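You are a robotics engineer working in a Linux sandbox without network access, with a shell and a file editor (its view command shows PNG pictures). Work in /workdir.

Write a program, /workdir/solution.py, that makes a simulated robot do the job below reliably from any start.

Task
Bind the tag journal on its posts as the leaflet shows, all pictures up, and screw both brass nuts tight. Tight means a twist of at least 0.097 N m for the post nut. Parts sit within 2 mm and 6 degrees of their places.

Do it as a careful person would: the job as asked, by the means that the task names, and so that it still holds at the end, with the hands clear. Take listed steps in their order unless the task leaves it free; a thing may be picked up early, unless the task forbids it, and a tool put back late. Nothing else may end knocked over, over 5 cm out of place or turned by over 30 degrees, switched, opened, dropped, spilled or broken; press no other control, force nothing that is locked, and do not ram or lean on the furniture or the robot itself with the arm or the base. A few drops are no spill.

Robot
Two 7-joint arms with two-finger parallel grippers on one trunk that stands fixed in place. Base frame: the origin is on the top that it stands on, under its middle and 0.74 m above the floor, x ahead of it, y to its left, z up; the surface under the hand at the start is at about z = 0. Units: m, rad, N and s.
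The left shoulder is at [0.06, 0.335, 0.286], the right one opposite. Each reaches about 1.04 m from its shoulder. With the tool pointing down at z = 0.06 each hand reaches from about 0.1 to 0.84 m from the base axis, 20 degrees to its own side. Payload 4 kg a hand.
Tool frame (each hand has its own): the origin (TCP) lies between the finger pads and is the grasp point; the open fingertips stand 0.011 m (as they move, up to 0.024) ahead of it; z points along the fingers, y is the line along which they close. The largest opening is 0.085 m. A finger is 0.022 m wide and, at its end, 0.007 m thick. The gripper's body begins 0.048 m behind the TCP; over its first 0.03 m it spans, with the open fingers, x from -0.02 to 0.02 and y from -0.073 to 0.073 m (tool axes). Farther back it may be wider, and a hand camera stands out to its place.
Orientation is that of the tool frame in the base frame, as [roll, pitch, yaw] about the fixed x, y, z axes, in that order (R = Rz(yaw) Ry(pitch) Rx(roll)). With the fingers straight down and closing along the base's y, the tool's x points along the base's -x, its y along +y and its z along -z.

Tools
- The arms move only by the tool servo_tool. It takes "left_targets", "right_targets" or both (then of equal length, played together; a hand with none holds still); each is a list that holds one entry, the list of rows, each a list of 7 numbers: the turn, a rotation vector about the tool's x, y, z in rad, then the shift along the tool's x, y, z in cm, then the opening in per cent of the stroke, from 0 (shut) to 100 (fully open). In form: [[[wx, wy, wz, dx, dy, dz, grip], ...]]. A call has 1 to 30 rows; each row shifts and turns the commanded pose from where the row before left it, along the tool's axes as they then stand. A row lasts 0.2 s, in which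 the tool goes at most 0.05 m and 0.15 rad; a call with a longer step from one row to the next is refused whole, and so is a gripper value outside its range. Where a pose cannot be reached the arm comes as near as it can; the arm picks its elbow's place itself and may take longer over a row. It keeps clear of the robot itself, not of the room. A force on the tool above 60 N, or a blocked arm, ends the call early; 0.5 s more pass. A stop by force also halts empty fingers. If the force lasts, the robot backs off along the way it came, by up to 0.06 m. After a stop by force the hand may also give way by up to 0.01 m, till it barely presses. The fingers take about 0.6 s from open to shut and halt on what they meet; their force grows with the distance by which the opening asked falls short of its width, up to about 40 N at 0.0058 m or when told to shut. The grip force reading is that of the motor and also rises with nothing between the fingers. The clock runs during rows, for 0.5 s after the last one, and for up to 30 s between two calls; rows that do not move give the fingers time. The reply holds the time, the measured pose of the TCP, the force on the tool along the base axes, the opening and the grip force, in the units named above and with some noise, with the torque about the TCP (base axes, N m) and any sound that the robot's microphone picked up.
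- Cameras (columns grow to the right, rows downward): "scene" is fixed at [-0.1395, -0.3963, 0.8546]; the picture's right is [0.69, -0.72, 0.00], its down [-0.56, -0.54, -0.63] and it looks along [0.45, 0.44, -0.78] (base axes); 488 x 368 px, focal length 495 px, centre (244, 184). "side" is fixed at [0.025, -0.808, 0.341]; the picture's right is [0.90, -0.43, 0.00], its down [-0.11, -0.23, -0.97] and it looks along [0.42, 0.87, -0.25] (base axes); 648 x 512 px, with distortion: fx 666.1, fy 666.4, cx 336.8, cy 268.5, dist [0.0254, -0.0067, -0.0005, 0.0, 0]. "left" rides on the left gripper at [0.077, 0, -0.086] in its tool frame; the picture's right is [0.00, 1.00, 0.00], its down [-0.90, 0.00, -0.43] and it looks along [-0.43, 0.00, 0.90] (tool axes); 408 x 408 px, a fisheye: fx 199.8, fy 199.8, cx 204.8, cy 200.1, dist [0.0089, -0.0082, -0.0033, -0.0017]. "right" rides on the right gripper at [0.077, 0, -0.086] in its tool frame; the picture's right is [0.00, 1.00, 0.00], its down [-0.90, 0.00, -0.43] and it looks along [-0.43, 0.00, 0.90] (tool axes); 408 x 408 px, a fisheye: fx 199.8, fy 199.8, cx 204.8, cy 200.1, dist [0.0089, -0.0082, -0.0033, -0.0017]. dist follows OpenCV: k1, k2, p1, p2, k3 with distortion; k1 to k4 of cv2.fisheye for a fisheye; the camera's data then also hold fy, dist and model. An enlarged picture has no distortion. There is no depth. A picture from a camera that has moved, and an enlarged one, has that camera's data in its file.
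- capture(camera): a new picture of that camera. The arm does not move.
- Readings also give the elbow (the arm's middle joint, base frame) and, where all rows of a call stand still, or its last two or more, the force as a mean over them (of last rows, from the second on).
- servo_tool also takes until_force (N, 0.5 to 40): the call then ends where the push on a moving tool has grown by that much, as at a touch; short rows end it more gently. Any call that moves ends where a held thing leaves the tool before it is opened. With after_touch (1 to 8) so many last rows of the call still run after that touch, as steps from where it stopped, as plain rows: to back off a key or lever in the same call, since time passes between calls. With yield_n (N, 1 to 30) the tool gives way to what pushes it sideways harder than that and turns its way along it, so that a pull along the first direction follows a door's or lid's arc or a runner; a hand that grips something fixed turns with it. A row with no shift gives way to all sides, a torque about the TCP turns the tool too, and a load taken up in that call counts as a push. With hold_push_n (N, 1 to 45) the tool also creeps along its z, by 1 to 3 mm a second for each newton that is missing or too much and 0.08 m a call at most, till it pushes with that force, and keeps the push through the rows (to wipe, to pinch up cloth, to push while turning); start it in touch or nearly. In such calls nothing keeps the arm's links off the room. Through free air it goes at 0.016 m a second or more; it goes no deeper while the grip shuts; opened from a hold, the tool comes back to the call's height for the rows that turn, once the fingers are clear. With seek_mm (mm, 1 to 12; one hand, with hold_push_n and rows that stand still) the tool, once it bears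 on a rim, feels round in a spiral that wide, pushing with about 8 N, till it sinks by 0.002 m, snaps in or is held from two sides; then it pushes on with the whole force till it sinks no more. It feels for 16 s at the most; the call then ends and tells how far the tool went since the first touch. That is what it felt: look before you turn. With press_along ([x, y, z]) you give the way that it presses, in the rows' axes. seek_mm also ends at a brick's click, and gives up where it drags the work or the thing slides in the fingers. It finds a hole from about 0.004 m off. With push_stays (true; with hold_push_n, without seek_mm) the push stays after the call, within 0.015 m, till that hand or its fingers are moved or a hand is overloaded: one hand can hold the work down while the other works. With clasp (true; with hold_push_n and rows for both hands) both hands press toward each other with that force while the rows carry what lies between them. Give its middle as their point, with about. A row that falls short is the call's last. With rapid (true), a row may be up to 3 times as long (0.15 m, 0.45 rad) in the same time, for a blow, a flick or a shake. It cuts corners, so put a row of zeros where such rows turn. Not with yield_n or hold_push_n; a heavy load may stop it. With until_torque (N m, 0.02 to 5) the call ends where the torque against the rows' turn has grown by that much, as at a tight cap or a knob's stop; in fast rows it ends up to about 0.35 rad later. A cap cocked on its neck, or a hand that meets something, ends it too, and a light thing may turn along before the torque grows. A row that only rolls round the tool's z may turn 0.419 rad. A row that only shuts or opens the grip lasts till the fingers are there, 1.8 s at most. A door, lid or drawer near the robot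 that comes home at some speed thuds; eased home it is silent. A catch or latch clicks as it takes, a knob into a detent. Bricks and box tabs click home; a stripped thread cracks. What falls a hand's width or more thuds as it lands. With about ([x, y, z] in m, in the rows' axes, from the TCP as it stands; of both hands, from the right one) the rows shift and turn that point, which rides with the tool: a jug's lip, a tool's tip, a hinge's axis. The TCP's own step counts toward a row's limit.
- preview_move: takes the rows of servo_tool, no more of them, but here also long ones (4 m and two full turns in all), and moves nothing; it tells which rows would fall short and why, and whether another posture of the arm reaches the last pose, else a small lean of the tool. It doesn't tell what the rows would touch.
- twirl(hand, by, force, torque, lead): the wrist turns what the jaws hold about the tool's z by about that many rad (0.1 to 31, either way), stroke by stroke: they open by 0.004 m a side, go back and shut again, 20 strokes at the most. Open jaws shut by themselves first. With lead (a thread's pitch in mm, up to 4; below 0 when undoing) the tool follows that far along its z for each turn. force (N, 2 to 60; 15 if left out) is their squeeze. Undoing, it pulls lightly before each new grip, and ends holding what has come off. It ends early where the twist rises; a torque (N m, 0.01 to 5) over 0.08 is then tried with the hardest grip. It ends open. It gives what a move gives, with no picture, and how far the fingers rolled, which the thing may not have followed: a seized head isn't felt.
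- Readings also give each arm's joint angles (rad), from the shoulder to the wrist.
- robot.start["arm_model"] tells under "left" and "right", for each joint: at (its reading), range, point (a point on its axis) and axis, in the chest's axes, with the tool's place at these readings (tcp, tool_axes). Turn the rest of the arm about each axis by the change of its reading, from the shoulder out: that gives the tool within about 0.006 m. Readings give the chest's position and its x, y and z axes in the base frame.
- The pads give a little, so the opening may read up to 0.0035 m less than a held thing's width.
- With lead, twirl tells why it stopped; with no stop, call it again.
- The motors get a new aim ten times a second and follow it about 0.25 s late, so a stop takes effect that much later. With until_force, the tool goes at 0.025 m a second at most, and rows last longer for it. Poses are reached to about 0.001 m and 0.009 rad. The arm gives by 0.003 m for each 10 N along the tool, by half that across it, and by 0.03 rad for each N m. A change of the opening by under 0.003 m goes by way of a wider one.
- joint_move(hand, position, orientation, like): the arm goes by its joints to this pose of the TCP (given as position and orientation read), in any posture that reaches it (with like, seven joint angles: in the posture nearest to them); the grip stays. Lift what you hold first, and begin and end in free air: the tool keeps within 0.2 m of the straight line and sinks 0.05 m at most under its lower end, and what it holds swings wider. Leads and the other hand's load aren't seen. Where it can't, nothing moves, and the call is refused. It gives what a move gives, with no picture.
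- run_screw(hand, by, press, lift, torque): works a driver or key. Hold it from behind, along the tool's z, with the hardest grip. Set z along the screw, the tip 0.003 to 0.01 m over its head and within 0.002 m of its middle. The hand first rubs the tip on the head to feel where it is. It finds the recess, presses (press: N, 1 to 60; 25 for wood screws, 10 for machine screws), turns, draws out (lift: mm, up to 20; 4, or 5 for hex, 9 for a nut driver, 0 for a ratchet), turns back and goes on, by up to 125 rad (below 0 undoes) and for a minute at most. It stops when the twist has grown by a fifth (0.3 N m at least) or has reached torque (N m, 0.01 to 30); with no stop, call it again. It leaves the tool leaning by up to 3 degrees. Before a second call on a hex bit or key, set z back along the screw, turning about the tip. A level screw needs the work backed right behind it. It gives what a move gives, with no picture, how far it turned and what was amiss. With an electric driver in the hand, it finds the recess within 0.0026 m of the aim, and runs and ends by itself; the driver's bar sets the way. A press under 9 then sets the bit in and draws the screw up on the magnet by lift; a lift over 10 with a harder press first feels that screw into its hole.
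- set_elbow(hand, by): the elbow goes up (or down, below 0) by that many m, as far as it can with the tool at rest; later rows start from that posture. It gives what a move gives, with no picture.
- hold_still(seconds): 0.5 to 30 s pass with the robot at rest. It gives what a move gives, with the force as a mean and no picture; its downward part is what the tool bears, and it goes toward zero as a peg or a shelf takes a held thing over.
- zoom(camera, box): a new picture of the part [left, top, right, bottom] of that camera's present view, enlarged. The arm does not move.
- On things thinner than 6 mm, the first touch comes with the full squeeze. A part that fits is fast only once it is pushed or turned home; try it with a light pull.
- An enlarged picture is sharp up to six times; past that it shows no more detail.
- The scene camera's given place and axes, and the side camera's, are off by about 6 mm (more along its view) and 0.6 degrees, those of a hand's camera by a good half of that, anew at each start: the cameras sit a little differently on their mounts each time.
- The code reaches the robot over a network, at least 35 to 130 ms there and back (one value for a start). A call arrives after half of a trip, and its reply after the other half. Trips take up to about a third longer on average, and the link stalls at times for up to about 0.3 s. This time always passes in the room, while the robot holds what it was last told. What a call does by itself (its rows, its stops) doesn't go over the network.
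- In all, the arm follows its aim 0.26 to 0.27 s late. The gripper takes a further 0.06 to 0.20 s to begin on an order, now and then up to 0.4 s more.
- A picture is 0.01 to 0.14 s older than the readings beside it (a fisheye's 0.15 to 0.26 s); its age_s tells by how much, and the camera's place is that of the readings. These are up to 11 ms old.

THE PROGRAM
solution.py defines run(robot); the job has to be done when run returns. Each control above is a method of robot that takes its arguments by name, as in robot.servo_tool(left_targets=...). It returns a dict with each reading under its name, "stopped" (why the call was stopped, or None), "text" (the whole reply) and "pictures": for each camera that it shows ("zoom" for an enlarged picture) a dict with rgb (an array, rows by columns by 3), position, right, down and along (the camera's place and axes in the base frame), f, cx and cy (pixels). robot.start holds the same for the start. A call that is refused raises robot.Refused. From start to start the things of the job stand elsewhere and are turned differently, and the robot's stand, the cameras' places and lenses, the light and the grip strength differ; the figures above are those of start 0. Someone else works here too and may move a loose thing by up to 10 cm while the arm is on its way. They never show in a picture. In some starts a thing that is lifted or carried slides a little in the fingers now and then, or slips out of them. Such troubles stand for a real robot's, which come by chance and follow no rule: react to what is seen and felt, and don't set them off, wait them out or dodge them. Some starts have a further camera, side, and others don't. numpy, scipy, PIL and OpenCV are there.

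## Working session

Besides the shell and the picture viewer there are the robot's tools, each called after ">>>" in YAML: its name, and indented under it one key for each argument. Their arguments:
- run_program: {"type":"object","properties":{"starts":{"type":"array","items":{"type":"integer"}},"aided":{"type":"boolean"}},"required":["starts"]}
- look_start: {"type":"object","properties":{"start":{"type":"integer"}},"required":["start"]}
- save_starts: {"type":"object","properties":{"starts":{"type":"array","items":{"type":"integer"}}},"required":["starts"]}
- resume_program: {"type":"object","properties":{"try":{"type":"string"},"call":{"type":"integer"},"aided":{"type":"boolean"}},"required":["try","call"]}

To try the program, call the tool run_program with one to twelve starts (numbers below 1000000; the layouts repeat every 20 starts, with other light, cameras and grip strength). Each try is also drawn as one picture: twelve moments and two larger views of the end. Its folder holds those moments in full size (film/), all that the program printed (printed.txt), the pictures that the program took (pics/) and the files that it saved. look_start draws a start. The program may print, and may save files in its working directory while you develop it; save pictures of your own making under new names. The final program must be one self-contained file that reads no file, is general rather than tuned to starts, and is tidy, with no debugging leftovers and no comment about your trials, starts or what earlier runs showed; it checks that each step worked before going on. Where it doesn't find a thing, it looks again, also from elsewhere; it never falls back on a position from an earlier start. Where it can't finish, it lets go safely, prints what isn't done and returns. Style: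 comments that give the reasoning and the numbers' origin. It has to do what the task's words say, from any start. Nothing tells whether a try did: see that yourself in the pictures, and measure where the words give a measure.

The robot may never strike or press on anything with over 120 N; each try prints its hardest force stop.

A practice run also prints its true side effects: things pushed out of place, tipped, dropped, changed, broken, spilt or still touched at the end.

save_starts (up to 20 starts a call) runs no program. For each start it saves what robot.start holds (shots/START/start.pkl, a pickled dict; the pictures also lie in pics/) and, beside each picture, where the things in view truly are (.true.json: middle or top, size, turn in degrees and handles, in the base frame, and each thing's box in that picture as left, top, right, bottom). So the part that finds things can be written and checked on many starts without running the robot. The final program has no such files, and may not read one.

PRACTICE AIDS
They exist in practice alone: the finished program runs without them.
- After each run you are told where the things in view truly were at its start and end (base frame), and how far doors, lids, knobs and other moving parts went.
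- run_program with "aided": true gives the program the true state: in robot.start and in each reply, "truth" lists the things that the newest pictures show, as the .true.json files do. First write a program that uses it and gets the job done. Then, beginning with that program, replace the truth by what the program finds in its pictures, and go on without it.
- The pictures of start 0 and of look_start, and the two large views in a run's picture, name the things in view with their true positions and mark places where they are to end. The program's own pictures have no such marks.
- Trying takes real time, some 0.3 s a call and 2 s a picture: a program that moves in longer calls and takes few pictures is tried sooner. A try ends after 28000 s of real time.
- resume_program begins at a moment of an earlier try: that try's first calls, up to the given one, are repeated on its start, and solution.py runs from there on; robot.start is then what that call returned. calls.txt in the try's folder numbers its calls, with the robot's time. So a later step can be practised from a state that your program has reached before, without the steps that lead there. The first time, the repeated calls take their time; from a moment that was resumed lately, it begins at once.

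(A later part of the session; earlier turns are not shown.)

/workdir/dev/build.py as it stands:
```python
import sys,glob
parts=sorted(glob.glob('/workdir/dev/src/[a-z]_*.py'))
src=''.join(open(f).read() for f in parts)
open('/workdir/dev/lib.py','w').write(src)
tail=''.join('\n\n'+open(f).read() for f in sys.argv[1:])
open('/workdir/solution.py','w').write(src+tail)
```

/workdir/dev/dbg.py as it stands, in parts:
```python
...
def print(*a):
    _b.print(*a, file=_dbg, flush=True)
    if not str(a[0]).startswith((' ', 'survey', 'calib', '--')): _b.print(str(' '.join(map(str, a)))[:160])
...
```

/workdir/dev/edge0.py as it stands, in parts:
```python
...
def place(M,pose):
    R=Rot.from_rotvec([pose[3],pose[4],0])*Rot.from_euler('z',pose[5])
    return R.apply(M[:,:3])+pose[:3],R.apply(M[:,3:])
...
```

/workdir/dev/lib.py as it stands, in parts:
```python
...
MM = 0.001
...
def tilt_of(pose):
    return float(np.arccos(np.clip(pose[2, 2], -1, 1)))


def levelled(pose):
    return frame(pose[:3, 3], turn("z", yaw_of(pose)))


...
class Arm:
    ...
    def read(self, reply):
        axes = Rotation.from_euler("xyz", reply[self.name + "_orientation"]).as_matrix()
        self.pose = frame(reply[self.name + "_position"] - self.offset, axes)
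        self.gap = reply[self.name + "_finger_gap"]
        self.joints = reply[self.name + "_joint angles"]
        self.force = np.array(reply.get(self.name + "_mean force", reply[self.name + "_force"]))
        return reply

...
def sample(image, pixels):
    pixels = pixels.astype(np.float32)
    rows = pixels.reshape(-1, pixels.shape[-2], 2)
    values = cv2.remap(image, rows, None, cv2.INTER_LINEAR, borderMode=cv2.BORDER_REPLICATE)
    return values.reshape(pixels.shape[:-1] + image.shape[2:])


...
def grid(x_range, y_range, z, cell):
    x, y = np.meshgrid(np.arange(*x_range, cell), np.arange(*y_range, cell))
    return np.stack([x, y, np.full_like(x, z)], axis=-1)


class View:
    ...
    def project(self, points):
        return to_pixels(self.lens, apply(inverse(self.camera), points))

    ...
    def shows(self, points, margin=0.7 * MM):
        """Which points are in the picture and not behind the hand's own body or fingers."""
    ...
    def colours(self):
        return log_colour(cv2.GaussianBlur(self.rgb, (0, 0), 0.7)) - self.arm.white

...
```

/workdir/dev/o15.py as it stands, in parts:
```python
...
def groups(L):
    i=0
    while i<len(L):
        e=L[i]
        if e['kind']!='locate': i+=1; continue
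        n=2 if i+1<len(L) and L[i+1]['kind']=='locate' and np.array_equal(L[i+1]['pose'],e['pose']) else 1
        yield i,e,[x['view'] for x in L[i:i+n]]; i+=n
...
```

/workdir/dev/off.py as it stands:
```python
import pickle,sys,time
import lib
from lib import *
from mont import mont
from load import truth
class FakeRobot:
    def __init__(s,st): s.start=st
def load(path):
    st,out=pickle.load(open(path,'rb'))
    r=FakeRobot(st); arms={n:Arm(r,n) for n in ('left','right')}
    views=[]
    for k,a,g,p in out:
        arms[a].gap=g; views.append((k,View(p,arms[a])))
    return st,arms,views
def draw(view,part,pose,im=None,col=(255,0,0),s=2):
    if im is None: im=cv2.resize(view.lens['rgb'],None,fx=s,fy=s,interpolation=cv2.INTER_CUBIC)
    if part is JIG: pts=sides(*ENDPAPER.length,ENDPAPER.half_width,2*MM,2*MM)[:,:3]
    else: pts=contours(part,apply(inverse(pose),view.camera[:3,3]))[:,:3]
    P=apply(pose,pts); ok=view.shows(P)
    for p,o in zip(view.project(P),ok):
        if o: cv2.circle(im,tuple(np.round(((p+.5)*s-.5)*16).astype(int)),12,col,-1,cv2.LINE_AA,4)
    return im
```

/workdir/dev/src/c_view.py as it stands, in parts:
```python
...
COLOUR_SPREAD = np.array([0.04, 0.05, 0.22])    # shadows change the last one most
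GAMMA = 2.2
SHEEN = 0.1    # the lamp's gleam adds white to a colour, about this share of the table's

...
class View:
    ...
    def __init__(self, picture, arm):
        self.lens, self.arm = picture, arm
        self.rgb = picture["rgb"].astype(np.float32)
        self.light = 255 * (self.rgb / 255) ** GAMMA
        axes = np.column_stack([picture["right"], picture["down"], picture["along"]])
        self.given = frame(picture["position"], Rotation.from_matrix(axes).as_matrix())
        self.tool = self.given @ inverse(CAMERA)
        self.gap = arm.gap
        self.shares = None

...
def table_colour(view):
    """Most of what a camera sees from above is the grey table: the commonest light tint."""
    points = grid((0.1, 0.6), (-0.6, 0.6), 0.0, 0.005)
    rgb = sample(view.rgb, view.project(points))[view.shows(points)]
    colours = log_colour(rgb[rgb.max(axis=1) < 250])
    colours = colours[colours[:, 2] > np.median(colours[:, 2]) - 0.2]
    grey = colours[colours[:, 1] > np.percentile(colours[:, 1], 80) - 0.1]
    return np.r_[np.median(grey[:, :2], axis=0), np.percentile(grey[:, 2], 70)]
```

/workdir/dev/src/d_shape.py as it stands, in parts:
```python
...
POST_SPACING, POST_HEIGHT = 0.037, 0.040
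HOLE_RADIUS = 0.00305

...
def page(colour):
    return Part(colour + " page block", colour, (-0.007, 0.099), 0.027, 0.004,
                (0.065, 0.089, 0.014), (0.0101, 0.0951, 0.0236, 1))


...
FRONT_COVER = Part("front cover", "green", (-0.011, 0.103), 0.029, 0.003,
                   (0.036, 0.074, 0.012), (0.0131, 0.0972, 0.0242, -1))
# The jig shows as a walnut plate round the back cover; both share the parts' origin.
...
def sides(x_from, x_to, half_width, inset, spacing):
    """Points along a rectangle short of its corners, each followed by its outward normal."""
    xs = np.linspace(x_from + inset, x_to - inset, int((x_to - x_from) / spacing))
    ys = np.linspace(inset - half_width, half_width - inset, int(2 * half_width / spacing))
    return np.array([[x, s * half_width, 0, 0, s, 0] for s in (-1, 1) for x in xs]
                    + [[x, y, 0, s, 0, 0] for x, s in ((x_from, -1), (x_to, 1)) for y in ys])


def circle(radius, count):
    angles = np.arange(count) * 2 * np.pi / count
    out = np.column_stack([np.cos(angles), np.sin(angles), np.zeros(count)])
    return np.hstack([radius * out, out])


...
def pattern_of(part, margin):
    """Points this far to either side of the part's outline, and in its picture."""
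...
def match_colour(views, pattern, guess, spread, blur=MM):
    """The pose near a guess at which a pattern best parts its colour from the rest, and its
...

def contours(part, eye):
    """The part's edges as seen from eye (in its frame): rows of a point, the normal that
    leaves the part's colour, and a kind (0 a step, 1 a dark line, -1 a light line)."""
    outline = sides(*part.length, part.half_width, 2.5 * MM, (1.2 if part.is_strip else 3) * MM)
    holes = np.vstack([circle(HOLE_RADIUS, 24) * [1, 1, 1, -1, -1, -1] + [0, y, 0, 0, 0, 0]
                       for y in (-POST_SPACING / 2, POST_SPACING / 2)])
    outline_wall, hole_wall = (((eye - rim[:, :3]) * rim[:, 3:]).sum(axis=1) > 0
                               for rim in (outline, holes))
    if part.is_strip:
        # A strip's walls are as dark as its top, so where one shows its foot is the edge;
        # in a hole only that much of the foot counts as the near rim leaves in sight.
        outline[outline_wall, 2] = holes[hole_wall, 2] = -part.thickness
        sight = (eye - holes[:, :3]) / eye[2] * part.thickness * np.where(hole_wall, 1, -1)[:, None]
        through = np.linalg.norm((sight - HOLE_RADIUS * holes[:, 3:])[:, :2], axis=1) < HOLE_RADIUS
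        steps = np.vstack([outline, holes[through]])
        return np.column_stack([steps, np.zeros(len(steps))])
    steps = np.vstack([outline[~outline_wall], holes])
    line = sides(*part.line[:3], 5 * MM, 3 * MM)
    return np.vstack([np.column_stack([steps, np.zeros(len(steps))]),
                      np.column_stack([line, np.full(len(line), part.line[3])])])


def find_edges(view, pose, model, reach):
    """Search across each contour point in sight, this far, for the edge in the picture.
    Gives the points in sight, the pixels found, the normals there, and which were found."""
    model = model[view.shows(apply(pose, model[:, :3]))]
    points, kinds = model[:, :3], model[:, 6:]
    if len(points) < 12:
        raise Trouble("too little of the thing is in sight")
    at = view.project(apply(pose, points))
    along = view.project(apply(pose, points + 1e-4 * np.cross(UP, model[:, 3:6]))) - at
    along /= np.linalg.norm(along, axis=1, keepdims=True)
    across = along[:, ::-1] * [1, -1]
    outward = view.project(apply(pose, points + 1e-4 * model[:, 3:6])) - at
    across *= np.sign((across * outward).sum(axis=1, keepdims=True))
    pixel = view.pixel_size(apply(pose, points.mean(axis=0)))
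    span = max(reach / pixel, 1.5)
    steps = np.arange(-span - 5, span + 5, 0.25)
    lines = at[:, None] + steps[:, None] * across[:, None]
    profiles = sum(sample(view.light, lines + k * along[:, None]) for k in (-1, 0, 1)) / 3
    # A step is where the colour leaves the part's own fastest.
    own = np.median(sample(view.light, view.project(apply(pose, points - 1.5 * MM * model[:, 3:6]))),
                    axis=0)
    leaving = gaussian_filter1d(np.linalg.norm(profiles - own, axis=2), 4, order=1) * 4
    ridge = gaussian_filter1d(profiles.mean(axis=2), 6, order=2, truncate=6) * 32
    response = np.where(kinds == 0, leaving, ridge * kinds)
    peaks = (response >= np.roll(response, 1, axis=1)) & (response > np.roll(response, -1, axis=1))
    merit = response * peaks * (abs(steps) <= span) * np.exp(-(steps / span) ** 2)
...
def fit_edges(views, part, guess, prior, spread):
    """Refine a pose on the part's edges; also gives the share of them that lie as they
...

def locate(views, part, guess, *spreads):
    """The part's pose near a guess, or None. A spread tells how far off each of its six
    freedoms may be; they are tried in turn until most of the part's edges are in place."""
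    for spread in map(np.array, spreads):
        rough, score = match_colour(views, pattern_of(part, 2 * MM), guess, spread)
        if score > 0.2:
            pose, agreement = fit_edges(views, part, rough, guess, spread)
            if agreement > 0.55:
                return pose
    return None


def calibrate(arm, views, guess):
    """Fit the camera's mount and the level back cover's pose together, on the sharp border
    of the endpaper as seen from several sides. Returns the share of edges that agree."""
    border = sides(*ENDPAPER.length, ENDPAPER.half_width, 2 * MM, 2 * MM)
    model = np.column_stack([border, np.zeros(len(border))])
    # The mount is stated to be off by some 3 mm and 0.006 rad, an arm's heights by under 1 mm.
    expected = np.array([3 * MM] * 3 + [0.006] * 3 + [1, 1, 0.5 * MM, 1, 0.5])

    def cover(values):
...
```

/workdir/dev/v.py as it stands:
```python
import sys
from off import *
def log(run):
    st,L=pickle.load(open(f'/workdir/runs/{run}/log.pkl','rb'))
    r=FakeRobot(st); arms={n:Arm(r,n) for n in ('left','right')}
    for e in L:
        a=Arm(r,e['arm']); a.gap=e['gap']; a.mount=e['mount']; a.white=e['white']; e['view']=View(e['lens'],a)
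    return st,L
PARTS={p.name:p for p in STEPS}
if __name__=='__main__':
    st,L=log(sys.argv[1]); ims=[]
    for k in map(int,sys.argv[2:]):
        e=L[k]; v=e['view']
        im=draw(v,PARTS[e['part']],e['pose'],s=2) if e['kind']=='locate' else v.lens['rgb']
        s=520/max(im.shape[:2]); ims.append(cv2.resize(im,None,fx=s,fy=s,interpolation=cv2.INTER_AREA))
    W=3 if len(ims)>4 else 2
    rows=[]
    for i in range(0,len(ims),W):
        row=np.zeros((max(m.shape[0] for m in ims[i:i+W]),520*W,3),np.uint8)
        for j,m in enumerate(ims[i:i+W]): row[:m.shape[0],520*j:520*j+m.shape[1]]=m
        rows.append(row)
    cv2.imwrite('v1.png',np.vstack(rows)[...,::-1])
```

```bash
cd /workdir; sed 's/np.float64//g; s/array//g' runs/026_start1/debug.txt | cut -c1-400; cat runs/026_start1/printed.txt | tail;  ls -l --time-style=full-iso runs/026_start1/pics | cut -c30- | sed -n '2p;$p'
```

```text
  0.05 |fingers rolled: 10.35|strokes: 6|stopped: the twist at the wrist rose to the torque asked for [('post', [0.264, 0.141, 0.069], -154.0), ('back', [0.245, 0.095, 0.047], -90.0), ('bind', [0.245, 0.095, 0.014], -90.0)] 849.7
  0.08 |fingers rolled: 0.035|strokes: 2|stopped: the twist at the wrist rose to the torque asked for [('post', [0.264, 0.141, 0.069], -165.0), ('back', [0.245, 0.095, 0.047], -90.0), ('bind', [0.245, 0.095, 0.014], -90.0)] 861.1
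  0.1 |fingers rolled: 0.035|strokes: 2|stopped: the twist at the wrist rose to the torque asked for [('post', [0.263, 0.141, 0.069], -174.0), ('back', [0.245, 0.095, 0.047], -90.0), ('bind', [0.245, 0.095, 0.014], -90.0)] 872.7
  0.13 |fingers rolled: 0.035|strokes: 2|stopped: the twist at the wrist rose to the torque asked for [('post', [0.264, 0.14, 0.069], 176.0), ('back', [0.245, 0.094, 0.047], -90.0), ('bind', [0.245, 0.095, 0.014], -90.0)] 884.7
  0.13 |fingers rolled: 0.035|strokes: 2|stopped: the twist at the wrist rose to the torque asked for [('post', [0.264, 0.14, 0.069], 171.0), ('back', [0.245, 0.094, 0.047], -90.0), ('bind', [0.245, 0.095, 0.014], -90.0)] 896.2
  0.16 |fingers rolled: 0.14|strokes: 2|stopped: the twist at the wrist rose to the torque asked for [('post', [0.264, 0.14, 0.069], 170.0), ('back', [0.245, 0.094, 0.047], -90.0), ('bind', [0.245, 0.095, 0.014], -90.0)] 907.6
  0.16 |fingers rolled: 1.152|strokes: 2|stopped: the twist at the wrist rose to the torque asked for [('post', [0.264, 0.14, 0.069], 168.0), ('back', [0.246, 0.094, 0.047], -90.0), ('bind', [0.245, 0.095, 0.014], -90.0)] 923.4
  0.2 |fingers rolled: 1.501|strokes: 2 [('post', [0.264, 0.14, 0.069], 166.0), ('back', [0.245, 0.095, 0.047], -91.0), ('bind', [0.245, 0.095, 0.014], -90.0)] 938.4
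  0.2 |fingers rolled: 1.501|strokes: 2 [('post', [0.264, 0.14, 0.069], 165.0), ('back', [0.245, 0.094, 0.047], -91.0), ('bind', [0.245, 0.095, 0.014], -90.0)] 960.3
  0.25 |fingers rolled: 1.501|strokes: 2 [('post', [0.264, 0.14, 0.069], 164.0), ('back', [0.245, 0.095, 0.047], -91.0), ('bind', [0.245, 0.095, 0.014], -90.0)] 974.8
  0.3 |fingers rolled: 1.501|strokes: 2 [('post', [0.264, 0.14, 0.069], 164.0), ('back', [0.245, 0.095, 0.047], -91.0), ('bind', [0.245, 0.095, 0.014], -90.0)] 989.0
  0.4 |fingers rolled: 1.501|strokes: 2 [('post', [0.264, 0.14, 0.069], 162.0), ('back', [0.245, 0.095, 0.047], -91.0), ('bind', [0.245, 0.095, 0.014], -90.0)] 1010.0
99 1970-01-01 00:00:00.000000000 +0000 333_zoom.json
31 1970-01-01 00:00:00.000000000 +0000 360_zoom.png
```

```bash
cd /workdir; for d in runs/020_* runs/021_* runs/022_* runs/023_* runs/024_* runs/025_* runs/026_*; do echo $d $(stat -c %y $d/solution.py | cut -c12-19) $(stat -c %y $d/pics | cut -c12-19) $(stat -c %y $d/film | cut -c12-19) $(tail -1 $d/calls.txt); done; nproc; uptime; awk '{print $4}' runs/020_start1/calls.txt | sort | uniq -c; ps aux --sort=-%cpu | head -4 | cut -c1-150
```

```text
runs/020_start1 19:51:45 20:01:01 20:01:22 252 612.7 s zoom
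runs/020_start19 19:51:45 20:04:22 20:04:40 353 834.8 s zoom
runs/020_start3 19:51:45 20:05:06 20:05:25 362 859.5 s zoom
runs/021_start10 20:59:03 21:00:42 21:00:50 70 173.0 s servo_tool
runs/021_start12 20:58:48 21:00:31 21:00:40 71 182.9 s servo_tool
runs/021_start14 20:59:03 21:00:38 21:00:46 68 172.1 s servo_tool
runs/021_start15 20:58:47 21:00:27 21:00:34 71 176.2 s servo_tool
runs/021_start4 20:58:48 21:00:37 21:00:45 73 192.9 s servo_tool
runs/021_start8 20:58:47 21:00:21 21:00:29 68 161.8 s servo_tool
runs/022_start1 21:50:56 22:05:47 22:07:50 274 661.2 s zoom
runs/023_start1 22:14:19 22:26:30 22:26:55 284 786.9 s zoom
runs/024_start1 22:27:27 22:36:42 22:37:03 288 861.9 s zoom
runs/025_start1 22:46:26 23:03:12 23:05:16 416 984.5 s zoom
runs/026_start1 23:11:37 23:27:12 23:27:49 308 1010.0 s zoom
2
 23:28:16 up  5:15,  0 users,  load average: 0.00, 0.00, 0.00
      3 joint_move
    177 servo_tool
     72 zoom
USER       PID %CPU %MEM    VSZ   RSS TTY      STAT START   TIME COMMAND
agent     4802  2.5  0.0   5776  3028 ?        S    23:28   0:00 bash /dev/fd/3
root         1  0.2  0.3  65372 13112 ?        S<Ll 18:13   0:38 /process_api --firecracker-init --addr 0.0.0.0:2024 --max-ws-buffer-size 32768 --bloc
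```

```bash
cd /workdir/dev; python3 - <<'E'
s=open('src/c_view.py').read()
s=s.replace("GAMMA = 2.2\n","").replace("        self.light = 255 * (self.rgb / 255) ** GAMMA\n","")
open('src/c_view.py','w').write(s)
s=open('src/d_shape.py').read()
s=s.replace("view.light","view.rgb")
s=s.replace("HOLE_RADIUS = 0.00305","HOLE_RADIUS = 0.00295")
s=s.replace("(-0.007, 0.099), 0.027, 0.004,\n                (0.065, 0.089, 0.014), (0.0101, 0.0951, 0.0236, 1))","(-0.007, 0.0992), 0.027, 0.004,\n                (0.065, 0.089, 0.014), (0.0101, 0.0951, 0.0235, 1))")
s=s.replace("(0.0131, 0.0972, 0.0242, -1)","(0.0131, 0.0969, 0.024, -1)")
a=s.index("def contours"); b=s.index("def find_edges")
s=s[:a]+'''def contours(part, eye):
    """The part's edges as seen from eye (in its frame): rows of a point, the normal that
    leaves the part's colour, and a kind (0 a step, 1 a dark line, -1 a light line)."""
    outline = sides(*part.length, part.half_width, 2.5 * MM, (1.2 if part.is_strip else 3) * MM)
    walls = ((eye - outline[:, :3]) * outline[:, 3:]).sum(axis=1) > 0
    if part.is_strip:
        # A strip's walls are as dark as its top, so where one shows its foot is the edge.
        outline[walls, 2] = -part.thickness
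        return np.column_stack([outline, np.zeros(len(outline))])
    steps = np.vstack([outline[~walls]]
                      + [circle(HOLE_RADIUS, 24) * [1, 1, 1, -1, -1, -1] + [0, y, 0, 0, 0, 0]
                         for y in (-POST_SPACING / 2, POST_SPACING / 2)])
    line = sides(*part.line[:3], 5 * MM, 3 * MM)
    return np.vstack([np.column_stack([steps, np.zeros(len(steps))]),
                      np.column_stack([line, np.full(len(line), part.line[3])])])


'''+s[b:]
s=s.replace('''    for spread in map(np.array, spreads):
''','''    for spread in map(np.array, spreads):
        if part.is_strip:
            spread[4] = 0.005    # whatever it lies on or between keeps it level across
''')
open('src/d_shape.py','w').write(s)
E
python3 build.py; cat > o17.py <<'E'
from o15 import *
R=collections.defaultdict(list)
for run in ('020_start1','020_start3','020_start19'):
    st,L=log(run)
    for i,e,vs in groups(L):
        part=PARTS[e['part']]
        z=e['pose'][2,3]
        where='lying' if z<.026 else 'hand' if z>.07 else 'stack'
        spread=np.array(e['spread']); g=e['guess']
        if where=='lying': g=levelled(g)
        if part.is_strip: spread[4]=.005
        rough,score=match_colour(vs,pattern_of(part,2*MM),g,spread)
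        pose,q=fit_edges(vs,part,rough,g,spread)
        if e['q']<.4: print('  weak',run,i,part.name,where,len(vs),'old q %.2f new q %.2f score %.2f'%(e['q'],q,score),np.round(pose[:3,3]*1e3)); continue
        ref=(.016+part.thickness+(vs[0].arm.name=='right')*.0006-(vs[0].arm.name=='left')*.0012) if where=='lying' else e['guess'][2,3]
        R[(part.name[:5] if not 'page' in part.name else 'page',where,len(vs))].append((q,(pose[2,3]-ref)*1e3,np.degrees(tilt_of(pose)),np.linalg.norm((pose-e['pose'])[:2,3])*1e3,score))
for k in sorted(R):
    a=np.array(R[k]); print('  ',k,len(a),f'q {a[:,0].mean():.2f} min {a[:,0].min():.2f} dz {a[:,1].mean():.1f} sd {a[:,1].std():.1f} tilt {a[:,2].mean():.1f} max {a[:,2].max():.1f} dxy {a[:,3].mean():.2f} max {a[:,3].max():.2f} score {a[:,4].mean():.2f} min {a[:,4].min():.2f}')
E
python3 o17.py
```

```text
  weak 020_start3 21 pink page block lying 1 old q 0.27 new q 0.28 score 0.46 [220. 419.  22.]
  weak 020_start3 22 pink page block lying 1 old q 0.30 new q 0.31 score 0.46 [219. 418.  12.]
  weak 020_start3 68 spacer strip lying 1 old q 0.35 new q 0.45 score 0.34 [347. 624.   5.]
  weak 020_start3 69 spacer strip lying 1 old q 0.35 new q 0.50 score 0.35 [354. 621.  17.]
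  weak 020_start19 74 spacer strip lying 1 old q 0.32 new q 0.41 score 0.33 [361. 567.  14.]
  weak 020_start19 75 spacer strip lying 1 old q 0.34 new q 0.47 score 0.34 [372. 560.  33.]
   ('front', 'hand', 1) 3 q 0.92 min 0.86 dz 0.2 sd 0.7 tilt 0.4 max 0.7 dxy 0.14 max 0.19 score 0.90 min 0.82
   ('front', 'lying', 1) 3 q 1.00 min 1.00 dz -0.2 sd 0.6 tilt 0.2 max 0.2 dxy 0.33 max 0.48 score 0.86 min 0.82
   ('front', 'lying', 2) 3 q 0.96 min 0.91 dz 0.1 sd 0.7 tilt 0.3 max 0.5 dxy 0.07 max 0.14 score 0.88 min 0.83
   ('front', 'stack', 1) 6 q 0.69 min 0.49 dz 0.1 sd 1.8 tilt 1.2 max 2.9 dxy 0.46 max 1.34 score 0.82 min 0.76
   ('leath', 'hand', 1) 3 q 0.92 min 0.76 dz -0.5 sd 0.8 tilt 0.7 max 1.2 dxy 0.16 max 0.19 score 1.26 min 1.25
   ('leath', 'lying', 1) 6 q 0.92 min 0.74 dz -6.8 sd 2.3 tilt 5.1 max 8.1 dxy 1.92 max 8.39 score 0.87 min 0.65
   ('leath', 'lying', 2) 9 q 0.61 min 0.51 dz -0.0 sd 0.8 tilt 1.2 max 2.5 dxy 0.07 max 0.16 score 0.90 min 0.86
   ('leath', 'stack', 1) 1 q 0.98 min 0.98 dz -1.3 sd 0.0 tilt 6.3 max 6.3 dxy 0.06 max 0.06 score 0.90 min 0.90
   ('page', 'hand', 1) 12 q 0.85 min 0.74 dz 0.2 sd 0.4 tilt 1.0 max 4.2 dxy 0.07 max 0.18 score 0.98 min 0.80
   ('page', 'lying', 1) 15 q 0.91 min 0.47 dz 0.5 sd 1.3 tilt 0.5 max 4.2 dxy 0.11 max 0.28 score 0.84 min 0.51
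   ('page', 'lying', 2) 13 q 0.89 min 0.61 dz 0.8 sd 0.9 tilt 0.2 max 0.4 dxy 0.04 max 0.12 score 0.89 min 0.78
   ('page', 'stack', 1) 24 q 0.82 min 0.68 dz -0.2 sd 0.4 tilt 0.2 max 2.2 dxy 0.09 max 0.23 score 0.73 min 0.55
   ('space', 'hand', 1) 12 q 0.93 min 0.84 dz 0.6 sd 1.3 tilt 0.7 max 2.5 dxy 0.20 max 1.27 score 1.31 min 1.30
   ('space', 'lying', 1) 14 q 0.93 min 0.88 dz -1.9 sd 6.2 tilt 5.6 max 9.8 dxy 0.21 max 1.14 score 0.93 min 0.92
   ('space', 'lying', 2) 19 q 0.63 min 0.42 dz -0.0 sd 0.5 tilt 0.3 max 1.0 dxy 0.04 max 0.12 score 0.91 min 0.89
   ('space', 'stack', 1) 12 q 0.94 min 0.90 dz -2.8 sd 0.4 tilt 1.9 max 2.6 dxy 0.21 max 2.17 score 0.85 min 0.79
```

```bash
cd /workdir/dev; python3 - <<'E'
s=open('src/d_shape.py').read()
a=s.index("def contours"); b=s.index("def find_edges")
s=s[:a]+'''def contours(part, eye):
    """The part's edges as seen from eye (in its frame): rows of a point, the normal that
    leaves the part's colour, and a kind (0 a step, 1 a dark line, -1 a light line)."""
    outline = sides(*part.length, part.half_width, 2.5 * MM, (1.2 if part.is_strip else 3) * MM)
    holes = np.vstack([circle(HOLE_RADIUS, 24) * [1, 1, 1, -1, -1, -1] + [0, y, 0, 0, 0, 0]
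                       for y in (-POST_SPACING / 2, POST_SPACING / 2)])
    outline_wall, hole_wall = (((eye - rim[:, :3]) * rim[:, 3:]).sum(axis=1) > 0
                               for rim in (outline, holes))
    if part.is_strip:
        # A strip's walls are as dark as its top, so where one shows its foot is the edge;
        # in a hole only that much of the foot counts as the near rim leaves in sight.
        outline[outline_wall, 2] = holes[hole_wall, 2] = -part.thickness
        sight = (eye - holes[:, :3]) / eye[2] * part.thickness * np.where(hole_wall, 1, -1)[:, None]
        through = np.linalg.norm((sight - HOLE_RADIUS * holes[:, 3:])[:, :2], axis=1) < HOLE_RADIUS
        steps = np.vstack([outline, holes[through]])
        return np.column_stack([steps, np.zeros(len(steps))])
    steps = np.vstack([outline[~outline_wall], holes])
    line = sides(*part.line[:3], 5 * MM, 3 * MM)
    return np.vstack([np.column_stack([steps, np.zeros(len(steps))]),
                      np.column_stack([line, np.full(len(line), part.line[3])])])


'''+s[b:]
s=s.replace("HOLE_RADIUS = 0.00295","HOLE_RADIUS = 0.003")
a=s.index("def locate"); b=s.index("def calibrate")
s=s[:a]+'''def locate(views, part, guess, *spreads):
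    """The part's pose near a guess, or None. A spread tells how far off each of its six
    freedoms may be; they are tried in turn until most of the part's edges are in place."""
    best, least = None, 0.4      # shadows and other shapes stay under these two limits
    for spread in map(np.array, spreads):
        if part.is_strip:
            spread[4] = 0.005    # whatever it lies on or between keeps it level across
        rough, score = match_colour(views, pattern_of(part, 2 * MM), guess, spread)
        if score > 0.42:
            pose, agreement = fit_edges(views, part, rough, guess, spread)
            if agreement > least:
                best, least = pose, agreement + 0.1
            if agreement > 0.7:
                break
    return best


'''+s[b:]
open('src/d_shape.py','w').write(s)
E
python3 build.py; cat > n5.py <<'E'
from v import *
def roughness(view, places):
    fine = cv2.GaussianBlur(view.colours(), (0, 0), 1.5)
    edges = abs(fine - cv2.GaussianBlur(fine, (0, 0), 4)).max(axis=2).astype(np.float32)
    discs = places[:, None] + grid((-0.03, 0.031), (-0.03, 0.031), 0.0, 0.002).reshape(-1, 3)
    return np.where(view.shows(discs).all(axis=1), sample(edges, view.project(discs)).max(axis=1), np.inf), edges
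ims=[]
for run in ('021_start4','021_start14','021_start15','021_start8','021_start10','020_start3'):
    st,L=log(run)
    tiles=[e['view'] for e in L if e['kind']=='tile'][-10:]
    places=grid((0.2,0.56),(-0.5,0.51),0.0,0.025).reshape(-1,3)
    t=time.time()
    R=np.array([roughness(v,places)[0] for v in tiles]); r=np.where(np.isfinite(R),R,0).max(0); r[~np.isfinite(R).any(0)]=np.inf
    print(run,time.time()-t,np.round(np.percentile(r[np.isfinite(r)],[5,10,20,30,50]),3))
    G=grid((0.05,0.62),(-0.62,0.62),0.0,0.002); im=np.zeros(G.shape,np.uint8)
    for v in tiles:
        ok=v.shows(G); im[ok]=sample(v.rgb,v.project(G))[ok]
    for p,x in zip(places,r):
        if x<.06: cv2.circle(im,(int((p[0]-.05)/.002),int((p[1]+.62)/.002)),2,(0,255,0) if x<.02 else (255,255,0) if x<.035 else (255,0,0),-1)
    ims.append(im[::-1])
cv2.imwrite('v1.png',np.hstack(ims)[...,::-1])
E
python3 n5.py
```

```text
021_start4 3.675832509994507 [0.006 0.008 0.019 0.073 0.243]
021_start14 3.406912326812744 [0.011 0.018 0.031 0.068 0.224]
021_start15 3.349320411682129 [0.009 0.018 0.03  0.119 0.27 ]
021_start8 3.4744222164154053 [0.007 0.01  0.029 0.12  0.246]
021_start10 3.429408073425293 [0.006 0.008 0.02  0.072 0.211]
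020_start3 3.3318710327148438 [0.006 0.008 0.013 0.031 0.143]
```

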